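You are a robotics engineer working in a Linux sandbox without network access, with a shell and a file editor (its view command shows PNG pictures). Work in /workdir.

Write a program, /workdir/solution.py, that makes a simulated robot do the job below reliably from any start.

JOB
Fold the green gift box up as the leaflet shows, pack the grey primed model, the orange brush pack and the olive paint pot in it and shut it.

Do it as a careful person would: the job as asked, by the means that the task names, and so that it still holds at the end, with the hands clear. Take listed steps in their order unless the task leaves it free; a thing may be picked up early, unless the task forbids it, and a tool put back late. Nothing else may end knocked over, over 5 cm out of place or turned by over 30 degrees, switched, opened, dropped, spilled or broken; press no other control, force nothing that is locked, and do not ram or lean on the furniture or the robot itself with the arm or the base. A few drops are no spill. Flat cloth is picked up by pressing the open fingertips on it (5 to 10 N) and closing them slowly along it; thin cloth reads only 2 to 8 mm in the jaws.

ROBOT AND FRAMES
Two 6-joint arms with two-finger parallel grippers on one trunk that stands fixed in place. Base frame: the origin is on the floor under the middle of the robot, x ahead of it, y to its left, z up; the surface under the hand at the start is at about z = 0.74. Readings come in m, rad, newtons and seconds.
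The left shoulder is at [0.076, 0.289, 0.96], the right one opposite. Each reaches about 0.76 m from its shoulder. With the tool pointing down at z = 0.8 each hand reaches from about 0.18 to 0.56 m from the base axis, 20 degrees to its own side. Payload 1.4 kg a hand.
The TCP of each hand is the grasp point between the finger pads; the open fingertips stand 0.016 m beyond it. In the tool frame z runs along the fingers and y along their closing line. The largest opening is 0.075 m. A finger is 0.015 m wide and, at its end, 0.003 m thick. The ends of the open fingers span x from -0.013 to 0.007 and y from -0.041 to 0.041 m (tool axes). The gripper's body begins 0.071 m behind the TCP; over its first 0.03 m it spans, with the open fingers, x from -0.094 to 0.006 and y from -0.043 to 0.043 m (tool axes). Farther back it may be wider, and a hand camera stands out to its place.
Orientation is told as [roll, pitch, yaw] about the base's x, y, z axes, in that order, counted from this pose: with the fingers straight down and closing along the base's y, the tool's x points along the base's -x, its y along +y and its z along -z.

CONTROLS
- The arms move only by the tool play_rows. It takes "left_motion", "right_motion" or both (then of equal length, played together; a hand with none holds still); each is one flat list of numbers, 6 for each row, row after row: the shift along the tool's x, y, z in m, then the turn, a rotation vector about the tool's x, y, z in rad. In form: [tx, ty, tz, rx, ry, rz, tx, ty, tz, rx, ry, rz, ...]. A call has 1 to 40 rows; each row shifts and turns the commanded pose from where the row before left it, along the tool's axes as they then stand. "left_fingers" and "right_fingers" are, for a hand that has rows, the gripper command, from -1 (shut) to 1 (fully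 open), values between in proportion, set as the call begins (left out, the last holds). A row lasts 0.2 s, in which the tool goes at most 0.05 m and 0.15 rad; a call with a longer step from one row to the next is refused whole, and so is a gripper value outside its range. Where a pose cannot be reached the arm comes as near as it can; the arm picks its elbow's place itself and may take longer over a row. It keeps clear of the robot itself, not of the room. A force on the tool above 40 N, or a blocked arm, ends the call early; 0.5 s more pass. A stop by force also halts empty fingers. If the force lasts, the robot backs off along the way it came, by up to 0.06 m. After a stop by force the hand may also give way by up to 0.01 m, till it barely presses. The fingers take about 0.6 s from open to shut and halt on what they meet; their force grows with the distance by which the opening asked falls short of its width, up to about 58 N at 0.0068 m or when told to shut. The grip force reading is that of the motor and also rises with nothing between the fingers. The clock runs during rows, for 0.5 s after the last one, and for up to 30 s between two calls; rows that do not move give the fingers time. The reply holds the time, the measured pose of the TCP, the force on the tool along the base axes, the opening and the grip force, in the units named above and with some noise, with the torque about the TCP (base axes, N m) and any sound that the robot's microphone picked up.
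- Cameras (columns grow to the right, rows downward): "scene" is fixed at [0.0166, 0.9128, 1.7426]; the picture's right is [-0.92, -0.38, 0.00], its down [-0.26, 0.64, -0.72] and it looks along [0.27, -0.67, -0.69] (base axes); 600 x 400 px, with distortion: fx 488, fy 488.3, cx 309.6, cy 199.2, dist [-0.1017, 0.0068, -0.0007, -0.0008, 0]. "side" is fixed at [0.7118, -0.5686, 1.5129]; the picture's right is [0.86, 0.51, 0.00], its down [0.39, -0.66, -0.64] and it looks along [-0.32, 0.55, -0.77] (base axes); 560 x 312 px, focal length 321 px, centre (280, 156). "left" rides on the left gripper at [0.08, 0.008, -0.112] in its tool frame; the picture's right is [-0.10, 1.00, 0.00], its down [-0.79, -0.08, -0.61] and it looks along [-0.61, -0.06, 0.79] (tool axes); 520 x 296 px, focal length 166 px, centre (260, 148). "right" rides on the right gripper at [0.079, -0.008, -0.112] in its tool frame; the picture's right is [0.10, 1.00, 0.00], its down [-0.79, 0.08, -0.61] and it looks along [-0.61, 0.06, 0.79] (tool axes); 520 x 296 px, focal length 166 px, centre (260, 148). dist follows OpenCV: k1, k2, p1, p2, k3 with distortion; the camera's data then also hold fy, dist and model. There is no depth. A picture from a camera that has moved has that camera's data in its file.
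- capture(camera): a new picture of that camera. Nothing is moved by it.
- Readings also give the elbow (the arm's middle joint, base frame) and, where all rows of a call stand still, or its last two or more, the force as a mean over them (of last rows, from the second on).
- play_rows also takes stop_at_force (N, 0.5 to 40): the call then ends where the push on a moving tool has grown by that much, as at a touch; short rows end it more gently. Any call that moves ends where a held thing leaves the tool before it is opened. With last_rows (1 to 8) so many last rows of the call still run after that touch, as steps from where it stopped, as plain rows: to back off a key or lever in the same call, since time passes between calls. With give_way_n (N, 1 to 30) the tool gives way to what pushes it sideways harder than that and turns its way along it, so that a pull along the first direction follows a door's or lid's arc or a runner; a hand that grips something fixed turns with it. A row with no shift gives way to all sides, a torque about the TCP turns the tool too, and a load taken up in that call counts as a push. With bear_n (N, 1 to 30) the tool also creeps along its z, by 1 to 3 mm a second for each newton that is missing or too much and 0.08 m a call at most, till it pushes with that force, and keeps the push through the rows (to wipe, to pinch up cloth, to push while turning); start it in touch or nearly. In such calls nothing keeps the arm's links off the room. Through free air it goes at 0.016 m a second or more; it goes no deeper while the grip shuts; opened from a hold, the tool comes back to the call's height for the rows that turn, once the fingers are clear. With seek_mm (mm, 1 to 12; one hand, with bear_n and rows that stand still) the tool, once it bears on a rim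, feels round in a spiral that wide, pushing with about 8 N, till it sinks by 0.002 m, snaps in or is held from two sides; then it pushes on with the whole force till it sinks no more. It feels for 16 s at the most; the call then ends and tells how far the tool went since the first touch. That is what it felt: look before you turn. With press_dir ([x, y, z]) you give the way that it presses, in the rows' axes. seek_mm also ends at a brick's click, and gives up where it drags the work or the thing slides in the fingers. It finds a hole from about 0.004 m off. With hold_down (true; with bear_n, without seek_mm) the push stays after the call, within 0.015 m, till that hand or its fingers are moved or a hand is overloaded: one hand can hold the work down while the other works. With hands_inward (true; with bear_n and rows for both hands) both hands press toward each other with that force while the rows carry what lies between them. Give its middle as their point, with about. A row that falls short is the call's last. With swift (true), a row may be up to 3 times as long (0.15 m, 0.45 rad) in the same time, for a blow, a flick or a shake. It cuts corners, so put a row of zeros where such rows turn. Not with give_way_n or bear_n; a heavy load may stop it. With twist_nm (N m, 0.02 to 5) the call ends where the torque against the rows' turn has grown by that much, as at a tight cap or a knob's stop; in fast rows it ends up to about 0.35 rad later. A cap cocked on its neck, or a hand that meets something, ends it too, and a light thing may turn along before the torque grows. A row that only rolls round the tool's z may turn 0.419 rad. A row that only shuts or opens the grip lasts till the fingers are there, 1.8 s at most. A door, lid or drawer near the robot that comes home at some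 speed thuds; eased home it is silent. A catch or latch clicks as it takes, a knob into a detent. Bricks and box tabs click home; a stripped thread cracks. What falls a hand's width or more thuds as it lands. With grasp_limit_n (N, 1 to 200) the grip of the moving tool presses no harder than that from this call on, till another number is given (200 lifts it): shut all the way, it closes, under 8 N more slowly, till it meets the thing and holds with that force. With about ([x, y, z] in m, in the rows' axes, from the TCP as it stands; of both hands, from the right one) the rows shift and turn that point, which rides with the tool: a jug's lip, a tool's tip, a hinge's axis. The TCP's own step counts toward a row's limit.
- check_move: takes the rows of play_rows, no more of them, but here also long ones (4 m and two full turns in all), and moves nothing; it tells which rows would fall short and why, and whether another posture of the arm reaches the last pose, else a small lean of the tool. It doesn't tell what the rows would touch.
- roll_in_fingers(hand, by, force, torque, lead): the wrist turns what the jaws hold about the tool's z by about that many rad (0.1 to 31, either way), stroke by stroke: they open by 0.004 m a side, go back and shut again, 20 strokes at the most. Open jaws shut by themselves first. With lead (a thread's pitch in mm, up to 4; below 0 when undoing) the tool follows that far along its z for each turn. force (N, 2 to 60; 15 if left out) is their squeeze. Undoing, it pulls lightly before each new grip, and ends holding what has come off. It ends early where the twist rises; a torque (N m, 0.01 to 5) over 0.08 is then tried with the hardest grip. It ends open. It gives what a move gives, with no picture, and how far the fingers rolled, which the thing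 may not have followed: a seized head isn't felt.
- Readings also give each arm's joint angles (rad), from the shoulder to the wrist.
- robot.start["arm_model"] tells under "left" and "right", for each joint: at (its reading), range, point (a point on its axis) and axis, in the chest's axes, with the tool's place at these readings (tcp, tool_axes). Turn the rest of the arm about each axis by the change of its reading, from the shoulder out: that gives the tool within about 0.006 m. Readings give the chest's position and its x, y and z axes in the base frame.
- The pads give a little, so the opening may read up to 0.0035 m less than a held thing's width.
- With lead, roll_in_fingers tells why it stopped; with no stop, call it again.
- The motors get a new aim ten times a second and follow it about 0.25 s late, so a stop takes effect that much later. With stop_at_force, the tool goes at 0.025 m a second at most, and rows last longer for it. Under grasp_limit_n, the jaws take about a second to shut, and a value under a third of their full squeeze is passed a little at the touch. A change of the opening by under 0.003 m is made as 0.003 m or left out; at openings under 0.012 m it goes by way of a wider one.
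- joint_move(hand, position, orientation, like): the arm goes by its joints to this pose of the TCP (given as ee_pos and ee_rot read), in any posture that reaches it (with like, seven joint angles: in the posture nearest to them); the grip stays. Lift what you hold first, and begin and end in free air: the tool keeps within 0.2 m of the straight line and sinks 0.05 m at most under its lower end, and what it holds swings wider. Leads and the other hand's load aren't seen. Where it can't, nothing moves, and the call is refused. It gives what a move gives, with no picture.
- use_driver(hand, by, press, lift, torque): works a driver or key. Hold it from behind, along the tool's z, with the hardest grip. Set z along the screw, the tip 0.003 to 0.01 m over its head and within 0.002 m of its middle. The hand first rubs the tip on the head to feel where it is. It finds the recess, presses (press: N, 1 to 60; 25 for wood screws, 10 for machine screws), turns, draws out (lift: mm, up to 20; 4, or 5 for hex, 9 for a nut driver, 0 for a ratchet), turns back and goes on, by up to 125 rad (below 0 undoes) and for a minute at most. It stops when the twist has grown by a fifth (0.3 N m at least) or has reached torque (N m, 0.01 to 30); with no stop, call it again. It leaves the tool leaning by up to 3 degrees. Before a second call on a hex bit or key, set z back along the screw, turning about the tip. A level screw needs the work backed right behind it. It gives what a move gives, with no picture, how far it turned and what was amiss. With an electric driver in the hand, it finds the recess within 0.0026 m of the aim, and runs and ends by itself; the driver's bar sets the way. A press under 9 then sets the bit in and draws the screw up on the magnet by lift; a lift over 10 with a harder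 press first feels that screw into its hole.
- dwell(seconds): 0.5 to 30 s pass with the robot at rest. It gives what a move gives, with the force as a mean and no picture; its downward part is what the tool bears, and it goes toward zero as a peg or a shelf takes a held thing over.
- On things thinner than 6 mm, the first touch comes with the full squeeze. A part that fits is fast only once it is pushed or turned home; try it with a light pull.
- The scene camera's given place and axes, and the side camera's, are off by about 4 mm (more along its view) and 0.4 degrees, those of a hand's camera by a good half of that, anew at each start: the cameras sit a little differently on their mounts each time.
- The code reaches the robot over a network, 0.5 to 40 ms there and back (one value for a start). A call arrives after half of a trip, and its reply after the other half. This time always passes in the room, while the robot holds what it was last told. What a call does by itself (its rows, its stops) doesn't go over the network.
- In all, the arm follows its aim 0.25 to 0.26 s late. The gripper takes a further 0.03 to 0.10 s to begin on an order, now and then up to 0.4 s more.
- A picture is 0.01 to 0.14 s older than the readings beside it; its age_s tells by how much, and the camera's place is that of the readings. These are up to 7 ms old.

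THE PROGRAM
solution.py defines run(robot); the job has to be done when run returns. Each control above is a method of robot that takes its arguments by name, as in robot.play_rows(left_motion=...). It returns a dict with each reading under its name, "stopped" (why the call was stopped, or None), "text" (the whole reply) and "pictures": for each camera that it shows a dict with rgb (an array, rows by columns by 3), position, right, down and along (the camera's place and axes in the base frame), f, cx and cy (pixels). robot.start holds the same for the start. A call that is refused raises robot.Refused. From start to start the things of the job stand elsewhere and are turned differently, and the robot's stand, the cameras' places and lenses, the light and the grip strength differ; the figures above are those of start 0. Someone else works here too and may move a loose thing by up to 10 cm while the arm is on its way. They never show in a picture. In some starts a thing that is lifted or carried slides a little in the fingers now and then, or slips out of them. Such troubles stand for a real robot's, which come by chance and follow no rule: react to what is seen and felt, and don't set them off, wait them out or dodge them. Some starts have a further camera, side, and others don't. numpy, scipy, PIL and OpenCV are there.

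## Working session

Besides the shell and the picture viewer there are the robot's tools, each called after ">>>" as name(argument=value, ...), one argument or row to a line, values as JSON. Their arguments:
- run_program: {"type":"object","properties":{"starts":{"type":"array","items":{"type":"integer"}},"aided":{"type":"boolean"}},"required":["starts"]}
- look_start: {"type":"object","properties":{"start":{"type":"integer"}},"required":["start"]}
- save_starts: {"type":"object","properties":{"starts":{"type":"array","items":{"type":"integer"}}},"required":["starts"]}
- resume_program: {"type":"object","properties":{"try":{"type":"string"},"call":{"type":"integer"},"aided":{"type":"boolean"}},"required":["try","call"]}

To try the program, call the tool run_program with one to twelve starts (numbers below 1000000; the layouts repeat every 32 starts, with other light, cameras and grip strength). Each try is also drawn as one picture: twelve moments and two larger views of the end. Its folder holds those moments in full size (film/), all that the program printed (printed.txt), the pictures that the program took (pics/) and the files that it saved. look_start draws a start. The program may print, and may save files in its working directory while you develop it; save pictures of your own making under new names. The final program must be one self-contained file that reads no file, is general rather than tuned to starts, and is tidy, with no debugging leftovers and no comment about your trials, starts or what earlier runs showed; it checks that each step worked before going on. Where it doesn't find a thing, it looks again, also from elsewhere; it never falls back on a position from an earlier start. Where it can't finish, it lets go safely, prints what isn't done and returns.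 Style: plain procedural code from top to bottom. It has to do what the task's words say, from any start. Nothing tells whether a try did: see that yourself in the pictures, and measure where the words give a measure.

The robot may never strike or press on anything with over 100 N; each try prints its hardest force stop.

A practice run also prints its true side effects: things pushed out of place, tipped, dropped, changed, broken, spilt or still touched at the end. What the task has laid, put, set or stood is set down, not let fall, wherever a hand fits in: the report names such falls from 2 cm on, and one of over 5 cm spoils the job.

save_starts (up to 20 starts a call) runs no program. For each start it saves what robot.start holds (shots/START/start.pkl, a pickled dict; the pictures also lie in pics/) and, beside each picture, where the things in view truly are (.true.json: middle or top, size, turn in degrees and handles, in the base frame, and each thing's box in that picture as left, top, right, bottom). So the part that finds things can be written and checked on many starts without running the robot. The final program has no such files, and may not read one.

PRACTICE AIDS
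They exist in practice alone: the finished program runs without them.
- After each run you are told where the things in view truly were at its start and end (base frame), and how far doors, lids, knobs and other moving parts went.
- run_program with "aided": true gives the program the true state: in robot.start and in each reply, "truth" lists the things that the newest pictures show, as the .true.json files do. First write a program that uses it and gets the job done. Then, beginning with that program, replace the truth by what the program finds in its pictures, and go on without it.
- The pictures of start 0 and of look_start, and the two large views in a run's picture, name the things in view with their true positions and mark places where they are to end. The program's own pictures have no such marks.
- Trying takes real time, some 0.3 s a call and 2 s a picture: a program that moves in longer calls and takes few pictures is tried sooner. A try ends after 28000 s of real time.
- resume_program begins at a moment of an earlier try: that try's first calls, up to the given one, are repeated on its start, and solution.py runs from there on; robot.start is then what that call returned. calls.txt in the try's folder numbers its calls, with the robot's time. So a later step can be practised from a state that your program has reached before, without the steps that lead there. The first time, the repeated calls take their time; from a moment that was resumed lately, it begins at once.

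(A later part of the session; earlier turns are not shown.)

>>> run_program(
  starts=[96,97,99,115,118,119,121,122,123,124,126,127],
  aided=true,
)

```text
start 96: the program ran to its end; ended at 1494 s after 724 calls; force stops 0; side effects: none; picture: runs/129_start96/film.png
truly, at the start (base frame, m): green gift box middle [0.437, 0.139, 0.741], turned -6.0 degrees; grey primed model middle [0.368, -0.155, 0.757], turned 150.0 degrees; green gift box inside top [0.437, 0.14, 0.743], turned -6.0 degrees; orange brush pack middle [0.527, -0.315, 0.75], turned -24.0 degrees; olive paint pot middle [0.549, -0.1, 0.756], turned -145.0 degrees; green gift box left front ear middle [0.312, 0.048, 0.741], turned to -0.0 degrees (shut 90.0, open 0.0); green gift box left side middle [0.322, 0.15, 0.741], turned to 0.0 degrees (shut 90.0, open 0.0); green gift box front wall middle [0.427, 0.038, 0.741], turned to -0.0 degrees (shut 90.0, open 0.0); green gift box wall top middle [0.424, 0.01, 0.741], turned to -0.0 degrees (shut 90.0, open 0.0); green gift box inner wall middle [0.422, -0.017, 0.741], turned to 0.0 degrees (shut 90.0, open 0.0); green gift box left back ear middle [0.332, 0.251, 0.741], turned to 0.0 degrees (shut 90.0, open 0.0); green gift box back wall middle [0.447, 0.24, 0.741], turned to -0.0 degrees (shut 90.0, open 0.0); green gift box right front ear middle [0.542, 0.025, 0.741], turned to -0.0 degrees (shut 90.0, open 0.0); green gift box right side middle [0.553, 0.127, 0.741], turned to 0.0 degrees (shut 90.0, open 0.0); green gift box left lid wing middle [0.352, 0.349, 0.741], turned to 0.0 degrees (shut 90.0, open 0.0); green gift box right back ear middle [0.563, 0.227, 0.741], turned to 0.0 degrees (shut 90.0, open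 0.0)
truly, at the end (base frame, m): green gift box middle [0.415, 0.043, 0.741], turned 17.0 degrees; grey primed model middle [0.41, 0.073, 0.76], turned 105.0 degrees; green gift box inside top [0.415, 0.045, 0.743], turned 17.0 degrees; orange brush pack middle [0.409, 0.012, 0.753], turned 17.0 degrees; olive paint pot middle [0.481, 0.037, 0.759], turned -127.0 degrees; green gift box back wall middle [0.392, 0.117, 0.766], turned to 87.6 degrees (shut 90.0, open 0.0); blue box lid middle [0.486, -0.645, 0.757], turned -90.0 degrees; green gift box left back ear middle [0.332, 0.094, 0.766], turned to 89.4 degrees (shut 90.0, open 0.0); green gift box lid middle [0.413, 0.05, 0.787], turned to 94.9 degrees (shut 90.0, open 0.0)
truly, parts that move: green gift box left front ear turns from 90 (shut) to 0 (open) degrees: -0 at the start, -28.8 to 130.1 on the way, 89.6 at the end; green gift box left side turns from 90 (shut) to 0 (open) degrees: 0 at the start, 0 to 148.4 on the way, 89.7 at the end; green gift box front wall turns from 90 (shut) to 0 (open) degrees: -0 at the start, -5.5 to 90.5 on the way, 89.4 at the end; green gift box wall top turns from 90 (shut) to 0 (open) degrees: -0 at the start, -1.2 to 91.1 on the way, 89.3 at the end; green gift box inner wall turns from 90 (shut) to 0 (open) degrees: 0 at the start, -3.2 to 110.9 on the way, 89.9 at the end; green gift box left back ear turns from 90 (shut) to 0 (open) degrees: 0 at the start, -29.4 to 147.8 on the way, 89.4 at the end; green gift box back wall turns from 90 (shut) to 0 (open) degrees: -0 at the start, -1.7 to 90.5 on the way, 87.6 at the end; green gift box right front ear turns from 90 (shut) to 0 (open) degrees: -0 at the start, -32.4 to 130.2 on the way, 89.6 at the end
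done shut_box 724 box 0.414 0.045 17 off [-1.1  1.6 -0.1] NB=90 FB=90 FW=89 BW=87 LID=92(95) NW=95(92) FWi=88 FL=67(85) wt89

start 97: the program ran to its end; ended at 1522 s after 714 calls; force stops 0; side effects: none; picture: runs/129_start97/film.png
truly, at the start (base frame, m): green gift box middle [0.515, 0.249, 0.741], turned 12.0 degrees; grey primed model middle [0.428, -0.08, 0.757], turned -170.0 degrees; green gift box inside top [0.514, 0.25, 0.743], turned 12.0 degrees; orange brush pack middle [0.648, -0.198, 0.75], turned 149.0 degrees; olive paint pot middle [0.51, -0.099, 0.756], turned -142.0 degrees; green gift box left side middle [0.401, 0.224, 0.741], turned to 0.0 degrees (shut 90.0, open 0.0); blue box lid middle [0.486, -0.545, 0.757], turned -90.0 degrees; green gift box left front ear middle [0.423, 0.124, 0.741], turned to -0.0 degrees (shut 90.0, open 0.0); green gift box left back ear middle [0.38, 0.322, 0.741], turned to 0.0 degrees (shut 90.0, open 0.0); green gift box front wall middle [0.536, 0.15, 0.741], turned to -0.0 degrees (shut 90.0, open 0.0); green gift box left lid wing middle [0.368, 0.422, 0.741], turned to 0.0 degrees (shut 90.0, open 0.0); green gift box wall top middle [0.542, 0.123, 0.741], turned to -0.0 degrees (shut 90.0, open 0.0); green gift box back wall middle [0.493, 0.348, 0.741], turned to -0.0 degrees (shut 90.0, open 0.0); green gift box inner wall middle [0.548, 0.096, 0.741], turned to 0.0 degrees (shut 90.0, open 0.0); green gift box lid middle [0.472, 0.441, 0.741], turned to 0.0 degrees (shut 90.0, open 0.0)
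truly, at the end (base frame, m): green gift box middle [0.416, 0.044, 0.741], turned 19.0 degrees; green gift box inside top [0.415, 0.045, 0.743], turned 19.0 degrees; orange brush pack middle [0.411, 0.011, 0.753], turned -161.0 degrees; olive paint pot middle [0.48, 0.039, 0.759], turned -124.0 degrees; blue box lid middle [0.486, -0.545, 0.757], turned -90.0 degrees; green gift box back wall middle [0.391, 0.117, 0.766], turned to 87.6 degrees (shut 90.0, open 0.0); green gift box left back ear middle [0.332, 0.093, 0.766], turned to 89.5 degrees (shut 90.0, open 0.0); green gift box right back ear middle [0.453, 0.134, 0.766], turned to 89.4 degrees (shut 90.0, open 0.0)
truly, parts that move: green gift box left side turns from 90 (shut) to 0 (open) degrees: 0 at the start, 0 to 153.4 on the way, 90.4 at the end; green gift box left front ear turns from 90 (shut) to 0 (open) degrees: -0 at the start, -47.7 to 129.7 on the way, 89.6 at the end; green gift box left back ear turns from 90 (shut) to 0 (open) degrees: 0 at the start, -48.1 to 148.9 on the way, 89.5 at the end; green gift box front wall turns from 90 (shut) to 0 (open) degrees: -0 at the start, -3.9 to 90.5 on the way, 89.5 at the end; green gift box left lid wing turns from 90 (shut) to 0 (open) degrees: 0 at the start, 0 to 146.7 on the way, 87.9 at the end; green gift box wall top turns from 90 (shut) to 0 (open) degrees: -0 at the start, -1.2 to 94.2 on the way, 92 at the end; green gift box back wall turns from 90 (shut) to 0 (open) degrees: -0 at the start, -3.4 to 90.5 on the way, 87.6 at the end; green gift box inner wall turns from 90 (shut) to 0 (open) degrees: 0 at the start, -2.2 to 108.8 on the way, 88 at the end
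done shut_box 714 box 0.419 0.038 18 off [ 2.9 -5.7 -1.4] NB=85(90) FB=86(89) FW=86(90) BW=87 LID=93 NW=89 FWi=94 FL=88(84) wt92

start 99: the program ran to its end; ended at 1526 s after 723 calls; force stops 0; side effects: none; picture: runs/129_start99/film.png
truly, at the start (base frame, m): green gift box middle [0.514, 0.041, 0.741], turned 18.0 degrees; grey primed model middle [0.625, -0.25, 0.757], turned 164.0 degrees; green gift box inside top [0.513, 0.043, 0.743], turned 18.0 degrees; orange brush pack middle [0.468, -0.269, 0.75], turned -89.0 degrees; olive paint pot middle [0.54, -0.267, 0.756], turned -40.0 degrees; green gift box left back ear middle [0.372, 0.101, 0.741], turned to 0.0 degrees (shut 90.0, open 0.0); green gift box left side middle [0.403, 0.005, 0.741], turned to 0.0 degrees (shut 90.0, open 0.0); green gift box left lid wing middle [0.351, 0.199, 0.741], turned to 0.0 degrees (shut 90.0, open 0.0); green gift box left front ear middle [0.435, -0.092, 0.741], turned to -0.0 degrees (shut 90.0, open 0.0); green gift box back wall middle [0.482, 0.137, 0.741], turned to -0.0 degrees (shut 90.0, open 0.0); blue box lid middle [0.536, -0.645, 0.757], turned -90.0 degrees; green gift box lid middle [0.452, 0.229, 0.741], turned to 0.0 degrees (shut 90.0, open 0.0); green gift box front wall middle [0.545, -0.055, 0.741], turned to -0.0 degrees (shut 90.0, open 0.0); green gift box lid flap middle [0.424, 0.315, 0.741], turned to 0.0 degrees (shut 90.0, open 0.0); green gift box wall top middle [0.554, -0.082, 0.741], turned to -0.0 degrees (shut 90.0, open 0.0); green gift box inner wall middle [0.562, -0.108, 0.741], turned to 0.0 degrees (shut 90.0, open 0.0)
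truly, at the end (base frame, m): green gift box middle [0.425, 0.022, 0.741], turned 15.0 degrees; grey primed model middle [0.422, 0.053, 0.76], turned 106.0 degrees; green gift box inside top [0.424, 0.024, 0.743], turned 15.0 degrees; orange brush pack middle [0.415, -0.012, 0.753], turned -165.0 degrees; olive paint pot middle [0.491, 0.013, 0.759], turned -24.0 degrees; green gift box back wall middle [0.405, 0.097, 0.766], turned to 87.6 degrees (shut 90.0, open 0.0); green gift box left back ear middle [0.345, 0.077, 0.766], turned to 89.5 degrees (shut 90.0, open 0.0); blue box lid middle [0.536, -0.645, 0.757], turned -90.0 degrees; green gift box right back ear middle [0.468, 0.11, 0.766], turned to 89.4 degrees (shut 90.0, open 0.0); green gift box left front ear middle [0.384, -0.064, 0.766], turned to 89.6 degrees (shut 90.0, open 0.0)
truly, parts that move: green gift box left back ear turns from 90 (shut) to 0 (open) degrees: 0 at the start, -68.8 to 148.4 on the way, 89.5 at the end; green gift box left side turns from 90 (shut) to 0 (open) degrees: 0 at the start, 0 to 159.6 on the way, 90.9 at the end; green gift box left lid wing turns from 90 (shut) to 0 (open) degrees: 0 at the start, 0 to 152.8 on the way, 90.9 at the end; green gift box left front ear turns from 90 (shut) to 0 (open) degrees: -0 at the start, -68.4 to 129.4 on the way, 89.6 at the end; green gift box back wall turns from 90 (shut) to 0 (open) degrees: -0 at the start, -2.4 to 90.5 on the way, 87.6 at the end; green gift box lid turns from 90 (shut) to 0 (open) degrees: 0 at the start, -3.7 to 95.1 on the way, 95 at the end; green gift box front wall turns from 90 (shut) to 0 (open) degrees: -0 at the start, -5.5 to 90.5 on the way, 89.4 at the end; green gift box lid flap turns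 from 90 (shut) to 0 (open) degrees: 0 at the start, -2.6 to 114.1 on the way, 84.3 at the end
done shut_box 723 box 0.426 0.035 17 off [ 1.1 13.1  1.8] NB=86(90) FB=86(89) FW=88 BW=89 LID=91(95) NW=95(91) FWi=93 FL=88(84) wt92

start 115: the program ran to its end; ended at 1915 s after 988 calls; force stops 0; side effects: none; picture: runs/129_start115/film.png
truly, at the start (base frame, m): green gift box middle [0.56, 0.18, 0.741], turned 29.0 degrees; grey primed model middle [0.653, -0.089, 0.757], turned 10.0 degrees; green gift box inside top [0.559, 0.181, 0.743], turned 29.0 degrees; orange brush pack middle [0.493, -0.15, 0.75], turned -174.0 degrees; olive paint pot middle [0.44, -0.091, 0.756], turned 146.0 degrees; green gift box left back ear middle [0.41, 0.212, 0.741], turned to 0.0 degrees (shut 90.0, open 0.0); green gift box left lid wing middle [0.371, 0.304, 0.741], turned to 0.0 degrees (shut 90.0, open 0.0); green gift box left side middle [0.458, 0.124, 0.741], turned to 0.0 degrees (shut 90.0, open 0.0); green gift box back wall middle [0.511, 0.268, 0.741], turned to -0.0 degrees (shut 90.0, open 0.0); green gift box lid middle [0.465, 0.353, 0.741], turned to -0.0 degrees (shut 90.0, open 0.0); green gift box left front ear middle [0.508, 0.034, 0.741], turned to -0.0 degrees (shut 90.0, open 0.0); green gift box lid flap middle [0.421, 0.433, 0.741], turned to 0.0 degrees (shut 90.0, open 0.0); green gift box front wall middle [0.609, 0.091, 0.741], turned to -0.0 degrees (shut 90.0, open 0.0); green gift box right back ear middle [0.613, 0.324, 0.741], turned to 0.0 degrees (shut 90.0, open 0.0); green gift box right lid wing middle [0.556, 0.406, 0.741], turned to 0.0 degrees (shut 90.0, open 0.0); green gift box wall top middle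 [0.622, 0.066, 0.741], turned to -0.0 degrees (shut 90.0, open 0.0)
truly, at the end (base frame, m): green gift box middle [0.459, 0.119, 0.741], turned 2.0 degrees; grey primed model middle [0.469, 0.148, 0.76], turned -88.0 degrees; green gift box inside top [0.459, 0.121, 0.743], turned 2.0 degrees; orange brush pack middle [0.444, 0.09, 0.753], turned -179.0 degrees; olive paint pot middle [0.481, -0.328, 0.756], turned 155.0 degrees; green gift box left lid wing middle [0.368, 0.307, 0.794], turned to 92.7 degrees (shut 90.0, open 0.0); green gift box lid flap middle [0.452, 0.385, 0.814], turned to 60.4 degrees (shut 90.0, open 0.0); green gift box wall top middle [0.461, 0.045, 0.79], turned to 92.6 degrees (shut 90.0, open 0.0); green gift box left front ear middle [0.399, 0.044, 0.765], turned to 89.6 degrees (shut 90.0, open 0.0); green gift box lid middle [0.454, 0.311, 0.775], turned to -1.6 degrees (shut 90.0, open 0.0); green gift box left side middle [0.368, 0.116, 0.766], turned to 91.5 degrees (shut 90.0, open 0.0); green gift box front wall middle [0.461, 0.042, 0.766], turned to 89.4 degrees (shut 90.0, open 0.0); green gift box inner wall middle [0.461, 0.049, 0.766], turned to 86.5 degrees (shut 90.0, open 0.0); green gift box left back ear middle [0.393, 0.191, 0.765], turned to 88.1 degrees (shut 90.0, open 0.0); green gift box right lid wing middle [0.54, 0.312, 0.794], turned to 92.7 degrees (shut 90.0, open 0.0); green gift box back wall middle [0.456, 0.219, 0.749], turned to 17.2 degrees (shut 90.0, open 0.0)
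truly, parts that move: green gift box left back ear turns from 90 (shut) to 0 (open) degrees: 0 at the start, -55.7 to 148 on the way, 88.1 at the end; green gift box left lid wing turns from 90 (shut) to 0 (open) degrees: 0 at the start, 0 to 154.8 on the way, 92.7 at the end; green gift box left side turns from 90 (shut) to 0 (open) degrees: 0 at the start, 0 to 155.7 on the way, 91.5 at the end; green gift box back wall turns from 90 (shut) to 0 (open) degrees: -0 at the start, -5.3 to 38.5 on the way, 17.2 at the end; green gift box lid turns from 90 (shut) to 0 (open) degrees: -0 at the start, -2.4 to 10.7 on the way, -1.6 at the end; green gift box left front ear turns from 90 (shut) to 0 (open) degrees: -0 at the start, -55.3 to 130.8 on the way, 89.6 at the end; green gift box lid flap turns from 90 (shut) to 0 (open) degrees: 0 at the start, -2.3 to 118.8 on the way, 60.4 at the end; green gift box front wall turns from 90 (shut) to 0 (open) degrees: -0 at the start, -3.5 to 90.5 on the way, 89.4 at the end
gave up pack_items could not pack the paint pot box 0.459 0.111 -0 off [ 0.1 -8.3 -2.1] NB=87 FB=87 FW=90 BW=19 LID=-3 NW=94 FWi=94 FL=60 wt93

start 118: the program ran to its end; ended at 1591 s after 754 calls; force stops 1, the hardest at 40 N; side effects: none; picture: runs/129_start118/film.png
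truly, at the start (base frame, m): green gift box middle [0.38, 0.076, 0.741], turned 2.0 degrees; grey primed model middle [0.477, -0.145, 0.757], turned -62.0 degrees; green gift box inside top [0.38, 0.078, 0.743], turned 2.0 degrees; orange brush pack middle [0.321, -0.212, 0.75], turned 0.0 degrees; olive paint pot middle [0.309, -0.15, 0.756], turned -64.0 degrees; green gift box left side middle [0.264, 0.073, 0.741], turned to 0.0 degrees (shut 90.0, open 0.0); green gift box left back ear middle [0.261, 0.173, 0.741], turned to 0.0 degrees (shut 90.0, open 0.0); green gift box left front ear middle [0.267, -0.03, 0.741], turned to -0.0 degrees (shut 90.0, open 0.0); green gift box inner wall middle [0.384, -0.081, 0.741], turned to -0.0 degrees (shut 90.0, open 0.0); green gift box back wall middle [0.377, 0.177, 0.741], turned to -0.0 degrees (shut 90.0, open 0.0); green gift box wall top middle [0.383, -0.053, 0.741], turned to -0.0 degrees (shut 90.0, open 0.0); green gift box front wall middle [0.383, -0.025, 0.741], turned to -0.0 degrees (shut 90.0, open 0.0); green gift box left lid wing middle [0.268, 0.273, 0.741], turned to 0.0 degrees (shut 90.0, open 0.0); green gift box lid middle [0.374, 0.273, 0.741], turned to 0.0 degrees (shut 90.0, open 0.0); green gift box right side middle [0.496, 0.079, 0.741], turned to 0.0 degrees (shut 90.0, open 0.0); green gift box right back ear middle [0.493, 0.18, 0.741], turned to 0.0 degrees (shut 90.0, open 0.0)
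truly, at the end (base frame, m): green gift box middle [0.416, 0.051, 0.741], turned 22.0 degrees; grey primed model middle [0.409, 0.084, 0.76], turned -68.0 degrees; green gift box inside top [0.415, 0.053, 0.743], turned 22.0 degrees; orange brush pack middle [0.407, 0.015, 0.753], turned 21.0 degrees; olive paint pot middle [0.479, 0.047, 0.759], turned 18.0 degrees; blue box lid middle [0.436, -0.545, 0.757], turned -90.0 degrees; green gift box back wall middle [0.387, 0.124, 0.766], turned to 87.4 degrees (shut 90.0, open 0.0); green gift box right back ear middle [0.448, 0.143, 0.766], turned to 89.4 degrees (shut 90.0, open 0.0); green gift box left back ear middle [0.329, 0.096, 0.766], turned to 89.4 degrees (shut 90.0, open 0.0); green gift box lid middle [0.413, 0.058, 0.791], turned to 92.4 degrees (shut 90.0, open 0.0)
truly, parts that move: green gift box left side turns from 90 (shut) to 0 (open) degrees: 0 at the start, 0 to 149.6 on the way, 89.8 at the end; green gift box left back ear turns from 90 (shut) to 0 (open) degrees: 0 at the start, -34.5 to 148 on the way, 89.4 at the end; green gift box left front ear turns from 90 (shut) to 0 (open) degrees: -0 at the start, -33.9 to 129.2 on the way, 89.6 at the end; green gift box inner wall turns from 90 (shut) to 0 (open) degrees: -0 at the start, -4.1 to 108.1 on the way, 87.7 at the end; green gift box back wall turns from 90 (shut) to 0 (open) degrees: -0 at the start, -2.6 to 90.5 on the way, 87.4 at the end; green gift box wall top turns from 90 (shut) to 0 (open) degrees: -0 at the start, -0.2 to 95.4 on the way, 91.5 at the end; green gift box front wall turns from 90 (shut) to 0 (open) degrees: -0 at the start, -5.9 to 90.5 on the way, 89.4 at the end; green gift box left lid wing turns from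 90 (shut) to 0 (open) degrees: 0 at the start, 0 to 153 on the way, 91.4 at the end
done shut_box 754 box 0.418 0.039 20 off [  1.8 -12.   -2.4] NB=85(89) FB=85(89) FW=90 BW=87 LID=91 NW=93 FWi=94 FL=88 wt92

start 119: the program ran to its end; ended at 1413 s after 676 calls; force stops 0; side effects: none; picture: runs/129_start119/film.png
truly, at the start (base frame, m): green gift box middle [0.397, 0.153, 0.741], turned 14.0 degrees; grey primed model middle [0.583, -0.209, 0.757], turned -24.0 degrees; green gift box inside top [0.396, 0.155, 0.743], turned 14.0 degrees; orange brush pack middle [0.433, -0.266, 0.75], turned 172.0 degrees; olive paint pot middle [0.479, -0.165, 0.756], turned -175.0 degrees; green gift box left side middle [0.284, 0.125, 0.741], turned to 0.0 degrees (shut 90.0, open 0.0); green gift box left front ear middle [0.309, 0.026, 0.741], turned to -0.0 degrees (shut 90.0, open 0.0); green gift box left back ear middle [0.26, 0.223, 0.741], turned to 0.0 degrees (shut 90.0, open 0.0); green gift box front wall middle [0.421, 0.055, 0.741], turned to -0.0 degrees (shut 90.0, open 0.0); green gift box wall top middle [0.428, 0.028, 0.741], turned to -0.0 degrees (shut 90.0, open 0.0); green gift box back wall middle [0.372, 0.251, 0.741], turned to -0.0 degrees (shut 90.0, open 0.0); green gift box inner wall middle [0.434, 0.001, 0.741], turned to -0.0 degrees (shut 90.0, open 0.0); blue box lid middle [0.436, -0.595, 0.757], turned -90.0 degrees; green gift box left lid wing middle [0.246, 0.322, 0.741], turned to 0.0 degrees (shut 90.0, open 0.0); green gift box right side middle [0.509, 0.181, 0.741], turned to 0.0 degrees (shut 90.0, open 0.0); green gift box lid middle [0.349, 0.344, 0.741], turned to 0.0 degrees (shut 90.0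, open 0.0)
truly, at the end (base frame, m): green gift box middle [0.426, 0.042, 0.741], turned 18.0 degrees; grey primed model middle [0.416, 0.07, 0.76], turned 109.0 degrees; green gift box inside top [0.425, 0.043, 0.743], turned 18.0 degrees; orange brush pack middle [0.417, 0.01, 0.753], turned -161.0 degrees; olive paint pot middle [0.493, 0.036, 0.759], turned 106.0 degrees; blue box lid middle [0.436, -0.595, 0.757], turned -90.0 degrees; green gift box back wall middle [0.402, 0.115, 0.766], turned to 87.6 degrees (shut 90.0, open 0.0); green gift box left back ear middle [0.342, 0.091, 0.766], turned to 89.4 degrees (shut 90.0, open 0.0); green gift box right back ear middle [0.464, 0.131, 0.766], turned to 89.4 degrees (shut 90.0, open 0.0)
truly, parts that move: green gift box left side turns from 90 (shut) to 0 (open) degrees: 0 at the start, 0 to 149.4 on the way, 89.9 at the end; green gift box left front ear turns from 90 (shut) to 0 (open) degrees: -0 at the start, -32.9 to 129.8 on the way, 89.6 at the end; green gift box left back ear turns from 90 (shut) to 0 (open) degrees: 0 at the start, -33.5 to 147.4 on the way, 89.4 at the end; green gift box front wall turns from 90 (shut) to 0 (open) degrees: -0 at the start, -3.5 to 90.5 on the way, 89.4 at the end; green gift box wall top turns from 90 (shut) to 0 (open) degrees: -0 at the start, -2.6 to 96.8 on the way, 91.6 at the end; green gift box back wall turns from 90 (shut) to 0 (open) degrees: -0 at the start, -1.8 to 90.5 on the way, 87.6 at the end; green gift box inner wall turns from 90 (shut) to 0 (open) degrees: -0 at the start, -0.5 to 109.1 on the way, 87.7 at the end; green gift box left lid wing turns from 90 (shut) to 0 (open) degrees: 0 at the start, 0 to 154.7 on the way, 92.2 at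 the end
done shut_box 676 box 0.420 0.040 18 off [-6.2 -2.2 -0.1] NB=85(89) FB=86(89) FW=90 BW=88 LID=93 NW=94 FWi=94 FL=88(84) wt92

start 121: the program ran to its end; ended at 1644 s after 786 calls; force stops 2, the hardest at 40 N; side effects: none; picture: runs/129_start121/film.png
truly, at the start (base frame, m): green gift box middle [0.496, 0.252, 0.741], turned -20.0 degrees; grey primed model middle [0.587, -0.053, 0.757], turned 16.0 degrees; green gift box inside top [0.497, 0.254, 0.743], turned -20.0 degrees; orange brush pack middle [0.439, -0.076, 0.75], turned 25.0 degrees; olive paint pot middle [0.608, -0.164, 0.756], turned 99.0 degrees; green gift box left front ear middle [0.353, 0.195, 0.741], turned to -0.0 degrees (shut 90.0, open 0.0); green gift box left side middle [0.387, 0.292, 0.741], turned to 0.0 degrees (shut 90.0, open 0.0); green gift box front wall middle [0.462, 0.157, 0.741], turned to -0.0 degrees (shut 90.0, open 0.0); green gift box wall top middle [0.453, 0.131, 0.741], turned to -0.0 degrees (shut 90.0, open 0.0); green gift box inner wall middle [0.444, 0.105, 0.741], turned to -0.0 degrees (shut 90.0, open 0.0); green gift box left back ear middle [0.421, 0.386, 0.741], turned to 0.0 degrees (shut 90.0, open 0.0); green gift box back wall middle [0.531, 0.348, 0.741], turned to -0.0 degrees (shut 90.0, open 0.0); green gift box right front ear middle [0.571, 0.117, 0.741], turned to -0.0 degrees (shut 90.0, open 0.0); green gift box right side middle [0.606, 0.213, 0.741], turned to 0.0 degrees (shut 90.0, open 0.0); blue box lid middle [0.536, -0.495, 0.757], turned -90.0 degrees; green gift box left lid wing middle [0.464, 0.477, 0.741], turned to 0.0 degrees (shut 90.0, open 0.0)
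truly, at the end (base frame, m): green gift box middle [0.435, 0.02, 0.741], turned 11.0 degrees; grey primed model middle [0.428, 0.051, 0.76], turned 101.0 degrees; green gift box inside top [0.435, 0.022, 0.743], turned 11.0 degrees; orange brush pack middle [0.418, -0.014, 0.753], turned 10.0 degrees; olive paint pot middle [0.498, 0.006, 0.759], turned 131.0 degrees; blue box lid middle [0.536, -0.495, 0.757], turned -90.0 degrees; green gift box left back ear middle [0.358, 0.08, 0.766], turned to 89.4 degrees (shut 90.0, open 0.0); green gift box back wall middle [0.42, 0.096, 0.766], turned to 87.6 degrees (shut 90.0, open 0.0); green gift box left front ear middle [0.388, -0.064, 0.766], turned to 89.6 degrees (shut 90.0, open 0.0); green gift box right back ear middle [0.483, 0.105, 0.766], turned to 89.4 degrees (shut 90.0, open 0.0)
truly, parts that move: green gift box left front ear turns from 90 (shut) to 0 (open) degrees: -0 at the start, -37.1 to 129.9 on the way, 89.6 at the end; green gift box left side turns from 90 (shut) to 0 (open) degrees: 0 at the start, 0 to 150.4 on the way, 90 at the end; green gift box front wall turns from 90 (shut) to 0 (open) degrees: -0 at the start, -4.6 to 90.5 on the way, 89.4 at the end; green gift box wall top turns from 90 (shut) to 0 (open) degrees: -0 at the start, -1.1 to 95.4 on the way, 91.1 at the end; green gift box inner wall turns from 90 (shut) to 0 (open) degrees: -0 at the start, -2.9 to 109.2 on the way, 88.1 at the end; green gift box left back ear turns from 90 (shut) to 0 (open) degrees: 0 at the start, -37.6 to 148.2 on the way, 89.4 at the end; green gift box back wall turns from 90 (shut) to 0 (open) degrees: -0 at the start, -1.7 to 90.5 on the way, 87.6 at the end; green gift box right front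 ear turns from 90 (shut) to 0 (open) degrees: -0 at the start, -29.1 to 129.3 on the way, 89.6 at the end
done shut_box 786 box 0.427 0.020 11 off [-8.4  0.3  0.5] NB=86(89) FB=86(89) FW=89 BW=88 LID=92(95) NW=94 FWi=94 FL=88(85) wt91

start 122: the program ran to its end; ended at 1793 s after 879 calls; force stops 0; side effects: none; picture: runs/129_start122/film.png
truly, at the start (base frame, m): green gift box middle [0.43, 0.246, 0.741], turned 150.0 degrees; grey primed model middle [0.523, -0.116, 0.757], turned 60.0 degrees; green gift box inside top [0.429, 0.244, 0.743], turned 150.0 degrees; orange brush pack middle [0.353, -0.215, 0.75], turned -54.0 degrees; olive paint pot middle [0.37, -0.118, 0.756], turned 54.0 degrees; blue box lid middle [0.436, -0.495, 0.757], turned -90.0 degrees; green gift box right back ear middle [0.279, 0.218, 0.741], turned to 0.0 degrees (shut 90.0, open 0.0); green gift box right lid wing middle [0.237, 0.126, 0.741], turned to 0.0 degrees (shut 90.0, open 0.0); green gift box back wall middle [0.378, 0.158, 0.741], turned to -0.0 degrees (shut 90.0, open 0.0); green gift box lid middle [0.33, 0.076, 0.741], turned to 0.0 degrees (shut 90.0, open 0.0); green gift box right side middle [0.329, 0.305, 0.741], turned to 0.0 degrees (shut 90.0, open 0.0); green gift box lid flap middle [0.283, -0.003, 0.741], turned to 0.0 degrees (shut 90.0, open 0.0); green gift box left lid wing middle [0.419, 0.019, 0.741], turned to 0.0 degrees (shut 90.0, open 0.0); green gift box left back ear middle [0.479, 0.1, 0.741], turned to 0.0 degrees (shut 90.0, open 0.0); green gift box right front ear middle [0.381, 0.393, 0.741], turned to -0.0 degrees (shut 90.0, open 0.0); green gift box left side middle [0.53, 0.187, 0.741], turned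 to 0.0 degrees (shut 90.0, open 0.0)
truly, at the end (base frame, m): green gift box middle [0.422, 0.025, 0.741], turned 12.0 degrees; grey primed model middle [0.418, 0.054, 0.76], turned 102.0 degrees; green gift box inside top [0.421, 0.027, 0.743], turned 12.0 degrees; orange brush pack middle [0.411, -0.008, 0.753], turned -169.0 degrees; olive paint pot middle [0.482, 0.009, 0.759], turned 101.0 degrees; blue box lid middle [0.436, -0.495, 0.757], turned -90.0 degrees; green gift box left back ear middle [0.344, 0.084, 0.766], turned to 89.4 degrees (shut 90.0, open 0.0); green gift box back wall middle [0.405, 0.101, 0.766], turned to 87.6 degrees (shut 90.0, open 0.0); green gift box right back ear middle [0.469, 0.11, 0.766], turned to 89.4 degrees (shut 90.0, open 0.0); green gift box left front ear middle [0.376, -0.059, 0.766], turned to 89.6 degrees (shut 90.0, open 0.0)
truly, parts that move: green gift box right back ear turns from 90 (shut) to 0 (open) degrees: 0 at the start, -34.5 to 147.6 on the way, 89.4 at the end; green gift box right lid wing turns from 90 (shut) to 0 (open) degrees: 0 at the start, 0 to 155.5 on the way, 92.8 at the end; green gift box back wall turns from 90 (shut) to 0 (open) degrees: -0 at the start, -4.1 to 90.5 on the way, 87.6 at the end; green gift box lid turns from 90 (shut) to 0 (open) degrees: 0 at the start, -1.6 to 94.9 on the way, 94.7 at the end; green gift box right side turns from 90 (shut) to 0 (open) degrees: 0 at the start, -0.3 to 149.7 on the way, 90 at the end; green gift box lid flap turns from 90 (shut) to 0 (open) degrees: 0 at the start, -1.8 to 117.6 on the way, 84.6 at the end; green gift box left lid wing turns from 90 (shut) to 0 (open) degrees: 0 at the start, 0 to 154.2 on the way, 92.3 at the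 end; green gift box left back ear turns from 90 (shut) to 0 (open) degrees: 0 at the start, -39.2 to 147.3 on the way, 89.4 at the end
done shut_box 879 box 0.416 0.020 11 off [-6.2 -5.  -0.7] NB=95(89) FB=91 FW=89 BW=88 LID=93 NW=94 FWi=94 FL=88(85) wt90

start 123: the program ran to its end; ended at 1567 s after 751 calls; force stops 1, the hardest at 40 N; side effects: none; picture: runs/129_start123/film.png
truly, at the start (base frame, m): green gift box middle [0.485, 0.121, 0.741], turned -3.0 degrees; grey primed model middle [0.608, -0.052, 0.757], turned 138.0 degrees; green gift box inside top [0.485, 0.123, 0.743], turned -3.0 degrees; orange brush pack middle [0.447, -0.169, 0.75], turned -17.0 degrees; olive paint pot middle [0.492, -0.099, 0.756], turned -84.0 degrees; green gift box left side middle [0.369, 0.127, 0.741], turned to 0.0 degrees (shut 90.0, open 0.0); green gift box left back ear middle [0.374, 0.228, 0.741], turned to 0.0 degrees (shut 90.0, open 0.0); green gift box left front ear middle [0.364, 0.025, 0.741], turned to -0.0 degrees (shut 90.0, open 0.0); green gift box inner wall middle [0.477, -0.035, 0.741], turned to 0.0 degrees (shut 90.0, open 0.0); green gift box wall top middle [0.478, -0.008, 0.741], turned to 0.0 degrees (shut 90.0, open 0.0); green gift box left lid wing middle [0.39, 0.327, 0.741], turned to 0.0 degrees (shut 90.0, open 0.0); green gift box back wall middle [0.49, 0.222, 0.741], turned to 0.0 degrees (shut 90.0, open 0.0); green gift box front wall middle [0.48, 0.02, 0.741], turned to -0.0 degrees (shut 90.0, open 0.0); green gift box lid middle [0.495, 0.318, 0.741], turned to 0.0 degrees (shut 90.0, open 0.0); green gift box right front ear middle [0.596, 0.013, 0.741], turned to -0.0 degrees (shut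 90.0, open 0.0); green gift box right side middle [0.601, 0.115, 0.741], turned to -0.0 degrees (shut 90.0, open 0.0)
truly, at the end (base frame, m): green gift box middle [0.422, 0.032, 0.741], turned 16.0 degrees; grey primed model middle [0.421, 0.064, 0.76], turned 107.0 degrees; green gift box inside top [0.422, 0.034, 0.743], turned 16.0 degrees; orange brush pack middle [0.412, -0.001, 0.753], turned 17.0 degrees; olive paint pot middle [0.486, 0.023, 0.759], turned -66.0 degrees; blue box lid middle [0.486, -0.495, 0.757], turned -90.0 degrees; green gift box back wall middle [0.4, 0.107, 0.766], turned to 87.6 degrees (shut 90.0, open 0.0); green gift box left back ear middle [0.34, 0.085, 0.766], turned to 89.5 degrees (shut 90.0, open 0.0); green gift box right back ear middle [0.463, 0.121, 0.766], turned to 89.4 degrees (shut 90.0, open 0.0); green gift box left front ear middle [0.383, -0.056, 0.766], turned to 89.6 degrees (shut 90.0, open 0.0)
truly, parts that move: green gift box left side turns from 90 (shut) to 0 (open) degrees: 0 at the start, 0 to 153.2 on the way, 90.2 at the end; green gift box left back ear turns from 90 (shut) to 0 (open) degrees: 0 at the start, -47.4 to 149.2 on the way, 89.5 at the end; green gift box left front ear turns from 90 (shut) to 0 (open) degrees: -0 at the start, -46.9 to 129.8 on the way, 89.6 at the end; green gift box inner wall turns from 90 (shut) to 0 (open) degrees: 0 at the start, -1.6 to 109 on the way, 89 at the end; green gift box wall top turns from 90 (shut) to 0 (open) degrees: 0 at the start, -1.3 to 97.3 on the way, 90.3 at the end; green gift box left lid wing turns from 90 (shut) to 0 (open) degrees: 0 at the start, 0 to 152.2 on the way, 90.9 at the end; green gift box back wall turns from 90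 (shut) to 0 (open) degrees: 0 at the start, -2.8 to 90.5 on the way, 87.6 at the end; green gift box front wall turns from 90 (shut) to 0 (open) degrees: -0 at the start, -6.3 to 90.5 on the way, 89.4 at the end
done shut_box 751 box 0.419 0.039 18 off [-3.2  6.7  1.7] NB=86(90) FB=86(89) FW=89 BW=88 LID=92(95) NW=93 FWi=93 FL=88(84) wt90

start 124: the program ran to its end; ended at 1495 s after 721 calls; force stops 0; side effects: none; picture: runs/129_start124/film.png
truly, at the start (base frame, m): green gift box middle [0.382, 0.218, 0.741], turned -14.0 degrees; grey primed model middle [0.377, -0.047, 0.757], turned -141.0 degrees; green gift box inside top [0.382, 0.22, 0.743], turned -14.0 degrees; orange brush pack middle [0.545, -0.17, 0.75], turned 15.0 degrees; olive paint pot middle [0.336, -0.154, 0.756], turned -98.0 degrees; green gift box left side middle [0.269, 0.246, 0.741], turned to 0.0 degrees (shut 90.0, open 0.0); green gift box front wall middle [0.358, 0.12, 0.741], turned to -0.0 degrees (shut 90.0, open 0.0); green gift box left front ear middle [0.245, 0.146, 0.741], turned to -0.0 degrees (shut 90.0, open 0.0); green gift box wall top middle [0.351, 0.093, 0.741], turned to -0.0 degrees (shut 90.0, open 0.0); green gift box back wall middle [0.406, 0.317, 0.741], turned to -0.0 degrees (shut 90.0, open 0.0); green gift box left back ear middle [0.293, 0.344, 0.741], turned to 0.0 degrees (shut 90.0, open 0.0); green gift box inner wall middle [0.344, 0.066, 0.741], turned to -0.0 degrees (shut 90.0, open 0.0); green gift box right side middle [0.495, 0.19, 0.741], turned to 0.0 degrees (shut 90.0, open 0.0); blue box lid middle [0.436, -0.495, 0.757], turned -90.0 degrees; green gift box right front ear middle [0.47, 0.091,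 0.741], turned to -0.0 degrees (shut 90.0, open 0.0); green gift box right back ear middle [0.519, 0.288, 0.741], turned to 0.0 degrees (shut 90.0, open 0.0)
truly, at the end (base frame, m): green gift box middle [0.41, 0.036, 0.741], turned 15.0 degrees; grey primed model middle [0.407, 0.071, 0.76], turned -74.0 degrees; green gift box inside top [0.409, 0.038, 0.743], turned 15.0 degrees; orange brush pack middle [0.402, 0.007, 0.753], turned 15.0 degrees; olive paint pot middle [0.476, 0.031, 0.759], turned -20.0 degrees; blue box lid middle [0.436, -0.495, 0.757], turned -90.0 degrees; green gift box back wall middle [0.389, 0.111, 0.766], turned to 87.6 degrees (shut 90.0, open 0.0); green gift box left back ear middle [0.329, 0.09, 0.765], turned to 89.5 degrees (shut 90.0, open 0.0); green gift box right back ear middle [0.452, 0.124, 0.766], turned to 89.4 degrees (shut 90.0, open 0.0); green gift box lid middle [0.408, 0.043, 0.787], turned to 95.0 degrees (shut 90.0, open 0.0)
truly, parts that move: green gift box left side turns from 90 (shut) to 0 (open) degrees: 0 at the start, 0 to 153.4 on the way, 91.4 at the end; green gift box front wall turns from 90 (shut) to 0 (open) degrees: -0 at the start, -4.8 to 90.5 on the way, 89.4 at the end; green gift box left front ear turns from 90 (shut) to 0 (open) degrees: -0 at the start, -47.7 to 129.6 on the way, 89.6 at the end; green gift box wall top turns from 90 (shut) to 0 (open) degrees: -0 at the start, -1.5 to 95.7 on the way, 91.5 at the end; green gift box back wall turns from 90 (shut) to 0 (open) degrees: -0 at the start, -1.6 to 90.5 on the way, 87.6 at the end; green gift box left back ear turns from 90 (shut) to 0 (open) degrees: 0 at the start, -48.2 to 148.8 on the way, 89.5 at the end; green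 gift box inner wall turns from 90 (shut) to 0 (open) degrees: -0 at the start, -2.4 to 109.8 on the way, 87.8 at the end; green gift box right side turns from 90 (shut) to 0 (open) degrees: 0 at the start, 0 to 144 on the way, 89.7 at the end
done shut_box 721 box 0.414 0.045 18 off [4.2 9.2 2.5] NB=86(90) FB=86(89) FW=88 BW=87 LID=93 NW=93 FWi=93 FL=88(84) wt92

start 126: the program ran to its end; ended at 1794 s after 858 calls; force stops 1, the hardest at 42 N; side effects: none; picture: runs/129_start126/film.png
truly, at the start (base frame, m): green gift box middle [0.408, 0.066, 0.741], turned -12.0 degrees; grey primed model middle [0.517, -0.165, 0.757], turned 39.0 degrees; green gift box inside top [0.408, 0.068, 0.743], turned -12.0 degrees; orange brush pack middle [0.312, -0.264, 0.75], turned -126.0 degrees; olive paint pot middle [0.305, -0.168, 0.756], turned 30.0 degrees; green gift box left side middle [0.294, 0.091, 0.741], turned to 0.0 degrees (shut 90.0, open 0.0); green gift box left front ear middle [0.273, -0.009, 0.741], turned to -0.0 degrees (shut 90.0, open 0.0); green gift box front wall middle [0.386, -0.033, 0.741], turned to -0.0 degrees (shut 90.0, open 0.0); green gift box left back ear middle [0.316, 0.189, 0.741], turned to 0.0 degrees (shut 90.0, open 0.0); green gift box wall top middle [0.38, -0.06, 0.741], turned to -0.0 degrees (shut 90.0, open 0.0); green gift box inner wall middle [0.374, -0.087, 0.741], turned to -0.0 degrees (shut 90.0, open 0.0); green gift box back wall middle [0.429, 0.165, 0.741], turned to -0.0 degrees (shut 90.0, open 0.0); green gift box left lid wing middle [0.347, 0.284, 0.741], turned to 0.0 degrees (shut 90.0, open 0.0); green gift box right side middle [0.521, 0.041, 0.741], turned to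 0.0 degrees (shut 90.0, open 0.0); green gift box right front ear middle [0.499, -0.059, 0.741], turned to -0.0 degrees (shut 90.0, open 0.0); green gift box lid middle [0.45, 0.259, 0.741], turned to 0.0 degrees (shut 90.0, open 0.0)
truly, at the end (base frame, m): green gift box middle [0.412, 0.037, 0.741], turned 20.0 degrees; grey primed model middle [0.409, 0.057, 0.76], turned 123.0 degrees; green gift box inside top [0.411, 0.039, 0.743], turned 20.0 degrees; orange brush pack middle [0.404, -0.003, 0.753], turned -158.0 degrees; olive paint pot middle [0.473, 0.03, 0.759], turned 89.0 degrees; green gift box lid flap middle [0.394, 0.087, 0.929], turned to 41.1 degrees (shut 90.0, open 0.0); green gift box lid middle [0.382, 0.12, 0.849], turned to 53.0 degrees (shut 90.0, open 0.0); green gift box left lid wing middle [0.306, 0.073, 0.847], turned to 89.7 degrees (shut 90.0, open 0.0); green gift box right lid wing middle [0.47, 0.132, 0.847], turned to 91.4 degrees (shut 90.0, open 0.0); green gift box left front ear middle [0.379, -0.053, 0.765], turned to 89.6 degrees (shut 90.0, open 0.0); green gift box wall top middle [0.437, -0.032, 0.79], turned to 90.7 degrees (shut 90.0, open 0.0); green gift box left side middle [0.327, 0.006, 0.766], turned to 91.5 degrees (shut 90.0, open 0.0); green gift box back wall middle [0.381, 0.123, 0.761], turned to 51.9 degrees (shut 90.0, open 0.0); green gift box left back ear middle [0.327, 0.085, 0.765], turned to 88.6 degrees (shut 90.0, open 0.0); green gift box front wall middle [0.438, -0.035, 0.766], turned to 89.4 degrees (shut 90.0, open 0.0); green gift box inner wall middle [0.436, -0.028, 0.766], turned to 88.5 degrees (shut 90.0, open 0.0)
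truly, parts that move: green gift box left side turns from 90 (shut) to 0 (open) degrees: 0 at the start, 0 to 152 on the way, 91.5 at the end; green gift box left front ear turns from 90 (shut) to 0 (open) degrees: -0 at the start, -42.8 to 128.6 on the way, 89.6 at the end; green gift box front wall turns from 90 (shut) to 0 (open) degrees: -0 at the start, -3.9 to 90.5 on the way, 89.4 at the end; green gift box left back ear turns from 90 (shut) to 0 (open) degrees: 0 at the start, -43.2 to 148.1 on the way, 88.6 at the end; green gift box wall top turns from 90 (shut) to 0 (open) degrees: -0 at the start, -1.6 to 90.7 on the way, 90.7 at the end; green gift box inner wall turns from 90 (shut) to 0 (open) degrees: -0 at the start, -1.1 to 111.5 on the way, 88.5 at the end; green gift box back wall turns from 90 (shut) to 0 (open) degrees: -0 at the start, -1.9 to 91.1 on the way, 51.9 at the end; green gift box left lid wing turns from 90 (shut) to 0 (open) degrees: 0 at the start, 0 to 151.7 on the way, 89.7 at the end
gave up shut_box the hands do not reach the box as they must box 0.418 0.034 20 off [ 5.7 -3.3 -0.1] NB=51(89) FB=88 FW=90 BW=52 LID=52 NW=91 FWi=104(91) FL=42 wt91

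start 127: the program ran to its end; ended at 1573 s after 774 calls; force stops 0; side effects: none; picture: runs/129_start127/film.png
truly, at the start (base frame, m): green gift box middle [0.43, 0.302, 0.741], turned -3.0 degrees; grey primed model middle [0.613, -0.02, 0.757], turned 62.0 degrees; green gift box inside top [0.43, 0.303, 0.743], turned -3.0 degrees; orange brush pack middle [0.427, -0.06, 0.75], turned -42.0 degrees; olive paint pot middle [0.394, 0.035, 0.756], turned -171.0 degrees; blue box lid middle [0.436, -0.445, 0.757], turned -90.0 degrees; green gift box left side middle [0.314, 0.308, 0.741], turned to 0.0 degrees (shut 90.0, open 0.0); green gift box left front ear middle [0.309, 0.206, 0.741], turned to -0.0 degrees (shut 90.0, open 0.0); green gift box front wall middle [0.424, 0.201, 0.741], turned to -0.0 degrees (shut 90.0, open 0.0); green gift box wall top middle [0.423, 0.173, 0.741], turned to -0.0 degrees (shut 90.0, open 0.0); green gift box left back ear middle [0.32, 0.409, 0.741], turned to 0.0 degrees (shut 90.0, open 0.0); green gift box inner wall middle [0.421, 0.145, 0.741], turned to -0.0 degrees (shut 90.0, open 0.0); green gift box back wall middle [0.435, 0.403, 0.741], turned to -0.0 degrees (shut 90.0, open 0.0); green gift box right side middle [0.546, 0.295, 0.741], turned to 0.0 degrees (shut 90.0, open 0.0); green gift box right front ear middle [0.54, 0.193, 0.741], turned to -0.0 degrees (shut 90.0, open 0.0); green gift box left lid wing middle [0.335, 0.508, 0.741], turned to 0.0 degrees (shut 90.0, open 0.0)
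truly, at the end (base frame, m): green gift box middle [0.427, 0.044, 0.741], turned 18.0 degrees; grey primed model middle [0.424, 0.077, 0.76], turned 108.0 degrees; green gift box inside top [0.427, 0.046, 0.743], turned 18.0 degrees; orange brush pack middle [0.416, 0.01, 0.753], turned 17.0 degrees; olive paint pot middle [0.296, -0.396, 0.756], turned -170.0 degrees; green gift box lid flap middle [0.349, 0.291, 0.828], turned to 59.2 degrees (shut 90.0, open 0.0); green gift box left lid wing middle [0.289, 0.195, 0.8], turned to 91.9 degrees (shut 90.0, open 0.0); green gift box lid middle [0.37, 0.225, 0.782], turned to 5.4 degrees (shut 90.0, open 0.0); green gift box right lid wing middle [0.453, 0.247, 0.8], turned to 93.0 degrees (shut 90.0, open 0.0); green gift box left side middle [0.34, 0.016, 0.766], turned to 89.7 degrees (shut 90.0, open 0.0); green gift box left front ear middle [0.39, -0.045, 0.766], turned to 89.6 degrees (shut 90.0, open 0.0); green gift box wall top middle [0.45, -0.026, 0.79], turned to 91.0 degrees (shut 90.0, open 0.0); green gift box inner wall middle [0.449, -0.022, 0.766], turned to 88.2 degrees (shut 90.0, open 0.0); green gift box front wall middle [0.451, -0.029, 0.766], turned to 89.4 degrees (shut 90.0, open 0.0); green gift box left back ear middle [0.344, 0.095, 0.766], turned to 88.0 degrees (shut 90.0, open 0.0); green gift box back wall middle [0.397, 0.14, 0.748], turned to 16.3 degrees (shut 90.0, open 0.0)
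truly, parts that move: green gift box left side turns from 90 (shut) to 0 (open) degrees: 0 at the start, 0 to 149.6 on the way, 89.7 at the end; green gift box left front ear turns from 90 (shut) to 0 (open) degrees: -0 at the start, -33.6 to 129.8 on the way, 89.6 at the end; green gift box front wall turns from 90 (shut) to 0 (open) degrees: -0 at the start, -5.2 to 90.5 on the way, 89.4 at the end; green gift box wall top turns from 90 (shut) to 0 (open) degrees: -0 at the start, -1.7 to 91 on the way, 91 at the end; green gift box left back ear turns from 90 (shut) to 0 (open) degrees: 0 at the start, -34.1 to 148.1 on the way, 88 at the end; green gift box inner wall turns from 90 (shut) to 0 (open) degrees: -0 at the start, -2.1 to 110.3 on the way, 88.2 at the end; green gift box back wall turns from 90 (shut) to 0 (open) degrees: -0 at the start, -1.2 to 39 on the way, 16.3 at the end; green gift box right side turns from 90 (shut) to 0 (open) degrees: 0 at the start, 0 to 148.1 on the way, 89.6 at the end
gave up pack_items the paint pot is out of reach box 0.415 0.045 18 off [-12.2   0.7  -0.2] NB=86 FB=87 FW=84(89) BW=14 LID=9(5) NW=92 FWi=94 FL=54(59) wt91
```

```bash
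cd /workdir; for s in 115 127; do echo == $s; grep -n 'survey\|carry_item paint\|draw_near\|seek' runs/129_start$s/log.txt | head -5 | cut -c1-200; sed -n '/carry_item brush pack.*True/,$p' runs/129_start$s/log.txt | grep -v 'look box\|let_go' | cut -c1-150 | tail -n +5 | head -24; done; echo == 126; sed -n '/## 10/,$p' runs/129_start126/log.txt | cut -c1-170; grep -H '!!' runs/129_start{96,97,99,118,119,121,122,123,124}/log.txt | cut -c10-60,130-230
```

```text
== 115
3:38s   survey edge 0.380 {'model': [0.64, -0.09, -1.459], 'brush pack': [0.482, -0.162, 0.078], 'paint pot': [0.429, -0.102, 0.0]}
9:74s carry_item paint pot [ 0.44 -0.34  0.  ] False
13:98s draw_near model
196:1629s carry_item paint pot [0.508 0.018 0.837] True
204:1684s seek_item paint pot
1623s   sight_item 6 [ 0.44   0.031 -0.208]
1629s carry_item paint pot [0.508 0.018 0.837] True
1634s   sight_item 10 [ 0.45  -0.342  0.   ]
1635s   sight_item 0 [ 0.45  -0.342  0.   ]
1650s !! Miss the box is not where it was ['glance:1310']
  >> play_rows 1663.8 right hand out of reach, approached as far as the arm can: row 1 (row 1: the arm can't take that pose from this posture; short b
1664s !! Miss right hand out of reach, approached as far as the arm can: row 1 (row 1: the arm can't take that pose from this posture; short by 0.0 m 
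1684s seek_item paint pot
1702s carry_item paint pot [ 0.46 -0.34  0.  ] False
1707s   sight_item 2 [ 0.454 -0.345  0.   ]
1708s   sight_item 2 [ 0.454 -0.347  0.   ]
1725s   sight_item 1 [ 0.461 -0.34   0.   ]
1732s carry_item paint pot [ 0.46 -0.34  0.  ] False
1738s   sight_item 1 [ 0.46 -0.34  0.  ]
1740s   sight_item 1 [ 0.461 -0.34   0.   ]
1757s   sight_item 2 [ 0.462 -0.341  0.   ]
1763s carry_item paint pot [ 0.46 -0.34  0.  ] False
1769s   sight_item 1 [ 0.462 -0.341  0.   ]
1771s   sight_item 1 [ 0.463 -0.34   0.   ]
1787s   sight_item 5 [ 0.465 -0.341  0.   ]
1793s carry_item paint pot [ 0.46 -0.34  0.  ] False
1799s   sight_item 0 [ 0.465 -0.341  0.   ]
1801s   sight_item 1 [ 0.466 -0.34   0.   ]
1817s   sight_item 2 [ 0.462 -0.34   0.   ]
== 127
3:38s   survey edge 0.220 {'model': [0.581, -0.016, -0.474], 'brush pack': [0.41, -0.064, 2.417], 'paint pot': [0.375, 0.032, 0.0]}
13:103s carry_item paint pot [ 0.28 -0.32  0.  ] False
186:1560s carry_item paint pot [0.475 0.037 1.359] True
189:1572s draw_near paint pot
190:1572s !! GiveUp the paint pot is out of reach ['draw_near:1423']
1555s   sight_item 2 [0.405 0.012 3.448]
1560s carry_item paint pot [0.475 0.037 1.359] True
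1565s   sight_item 80 [ 0.282 -0.399  0.   ]
1572s draw_near paint pot
1572s !! GiveUp the paint pot is out of reach ['draw_near:1423']
== 126
1414s ## 10 shut_box call 694 real 1612
1414s shut
1414s   prepare l2:0.61 r7:0.80
  >> play_rows 1467.6 stopped in row 5 (left hand): the force on the tool passed its limit at 42 N (the readings are from after the stop); the commanded pose is now the m
1468s !! Miss stopped in row 5 (left hand): the force on the tool passed its limit at 42 N (the readings are from after the stop); the commanded pose is now the measured 
1468s let_go
1489s   look box 0.425 0.029 19 off [ 5.7 -3.  -0.4] NB=89 FB=88 FW=93(89) BW=47 LID=40 NW=92 FWi=97(93) FL=72 wt91
1489s shut
1489s   prepare l1:0.80 r7:0.80
1593s   look box 0.423 0.029 19 off [ 5.3 -2.6  0.2] NB=89 FB=88 FW=91 BW=52 LID=53 NW=92 FWi=98(91) FL=69(46) wt91
1593s shut
1593s   prepare l3:0.80 r7:0.80
1693s   look box 0.420 0.033 19 off [ 5.1 -1.2 -0.5] NB=52(88) FB=88 FW=87 BW=55(52) LID=51 NW=90 FWi=102(93) FL=56(41) wt91
1693s shut
1693s   prepare l2:0.80 r7:0.80
1794s   look box 0.418 0.034 20 off [ 5.7 -3.3 -0.1] NB=51(89) FB=88 FW=90 BW=52 LID=52 NW=91 FWi=104(91) FL=42 wt91
1794s twist flap 120 0
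1794s   best_place 0.00 [0.42  0.04  0.297]
1794s !! GiveUp the hands do not reach the box as they must ['prepare:1686']
start96/log.txt:1088s !! Miss the fingers missed th
start96/log.txt:1261s !! Miss the brush pack is not
start99/log.txt:1049s !! Miss the fingers missed th
start118/log.txt:783s !! Miss right hand out of reae that pose from this posture; short by 0.0 m and 0.052 rad) ['raise_front:1826', 'release:1713', 'pl
start118/log.txt:905s !! Miss stopped in row 2 (lef are from after the stop); the commanded pose is now the measured one ['roll_in:1867', 'follow:837', 
start118/log.txt:1090s !! Miss the fingers missed t
start121/log.txt:353s !! Miss stopped in row 7 (lef are from after the stop); the commanded pose is now the measured one ['raise_near_side:1768', 'follo
start121/log.txt:866s !! Miss right hand out of reae that pose from this posture; short by 0.0 m and 0.052 rad) ['raise_front:1826', 'release:1713', 'pl
start121/log.txt:956s !! Miss stopped in row 15 (rigs are from after the stop); the commanded pose is now the measured one ['roll_in:1870', 'follow:837'
start122/log.txt:158s !! Miss the box is not where 
start122/log.txt:1294s !! Miss the fingers missed t
start122/log.txt:1334s !! Miss the fingers missed t
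start122/log.txt:1572s !! Miss the box is not where
start123/log.txt:917s !! Miss stopped in row 2 (lef are from after the stop); the commanded pose is now the measured one ['roll_in:1867', 'follow:837', 
```

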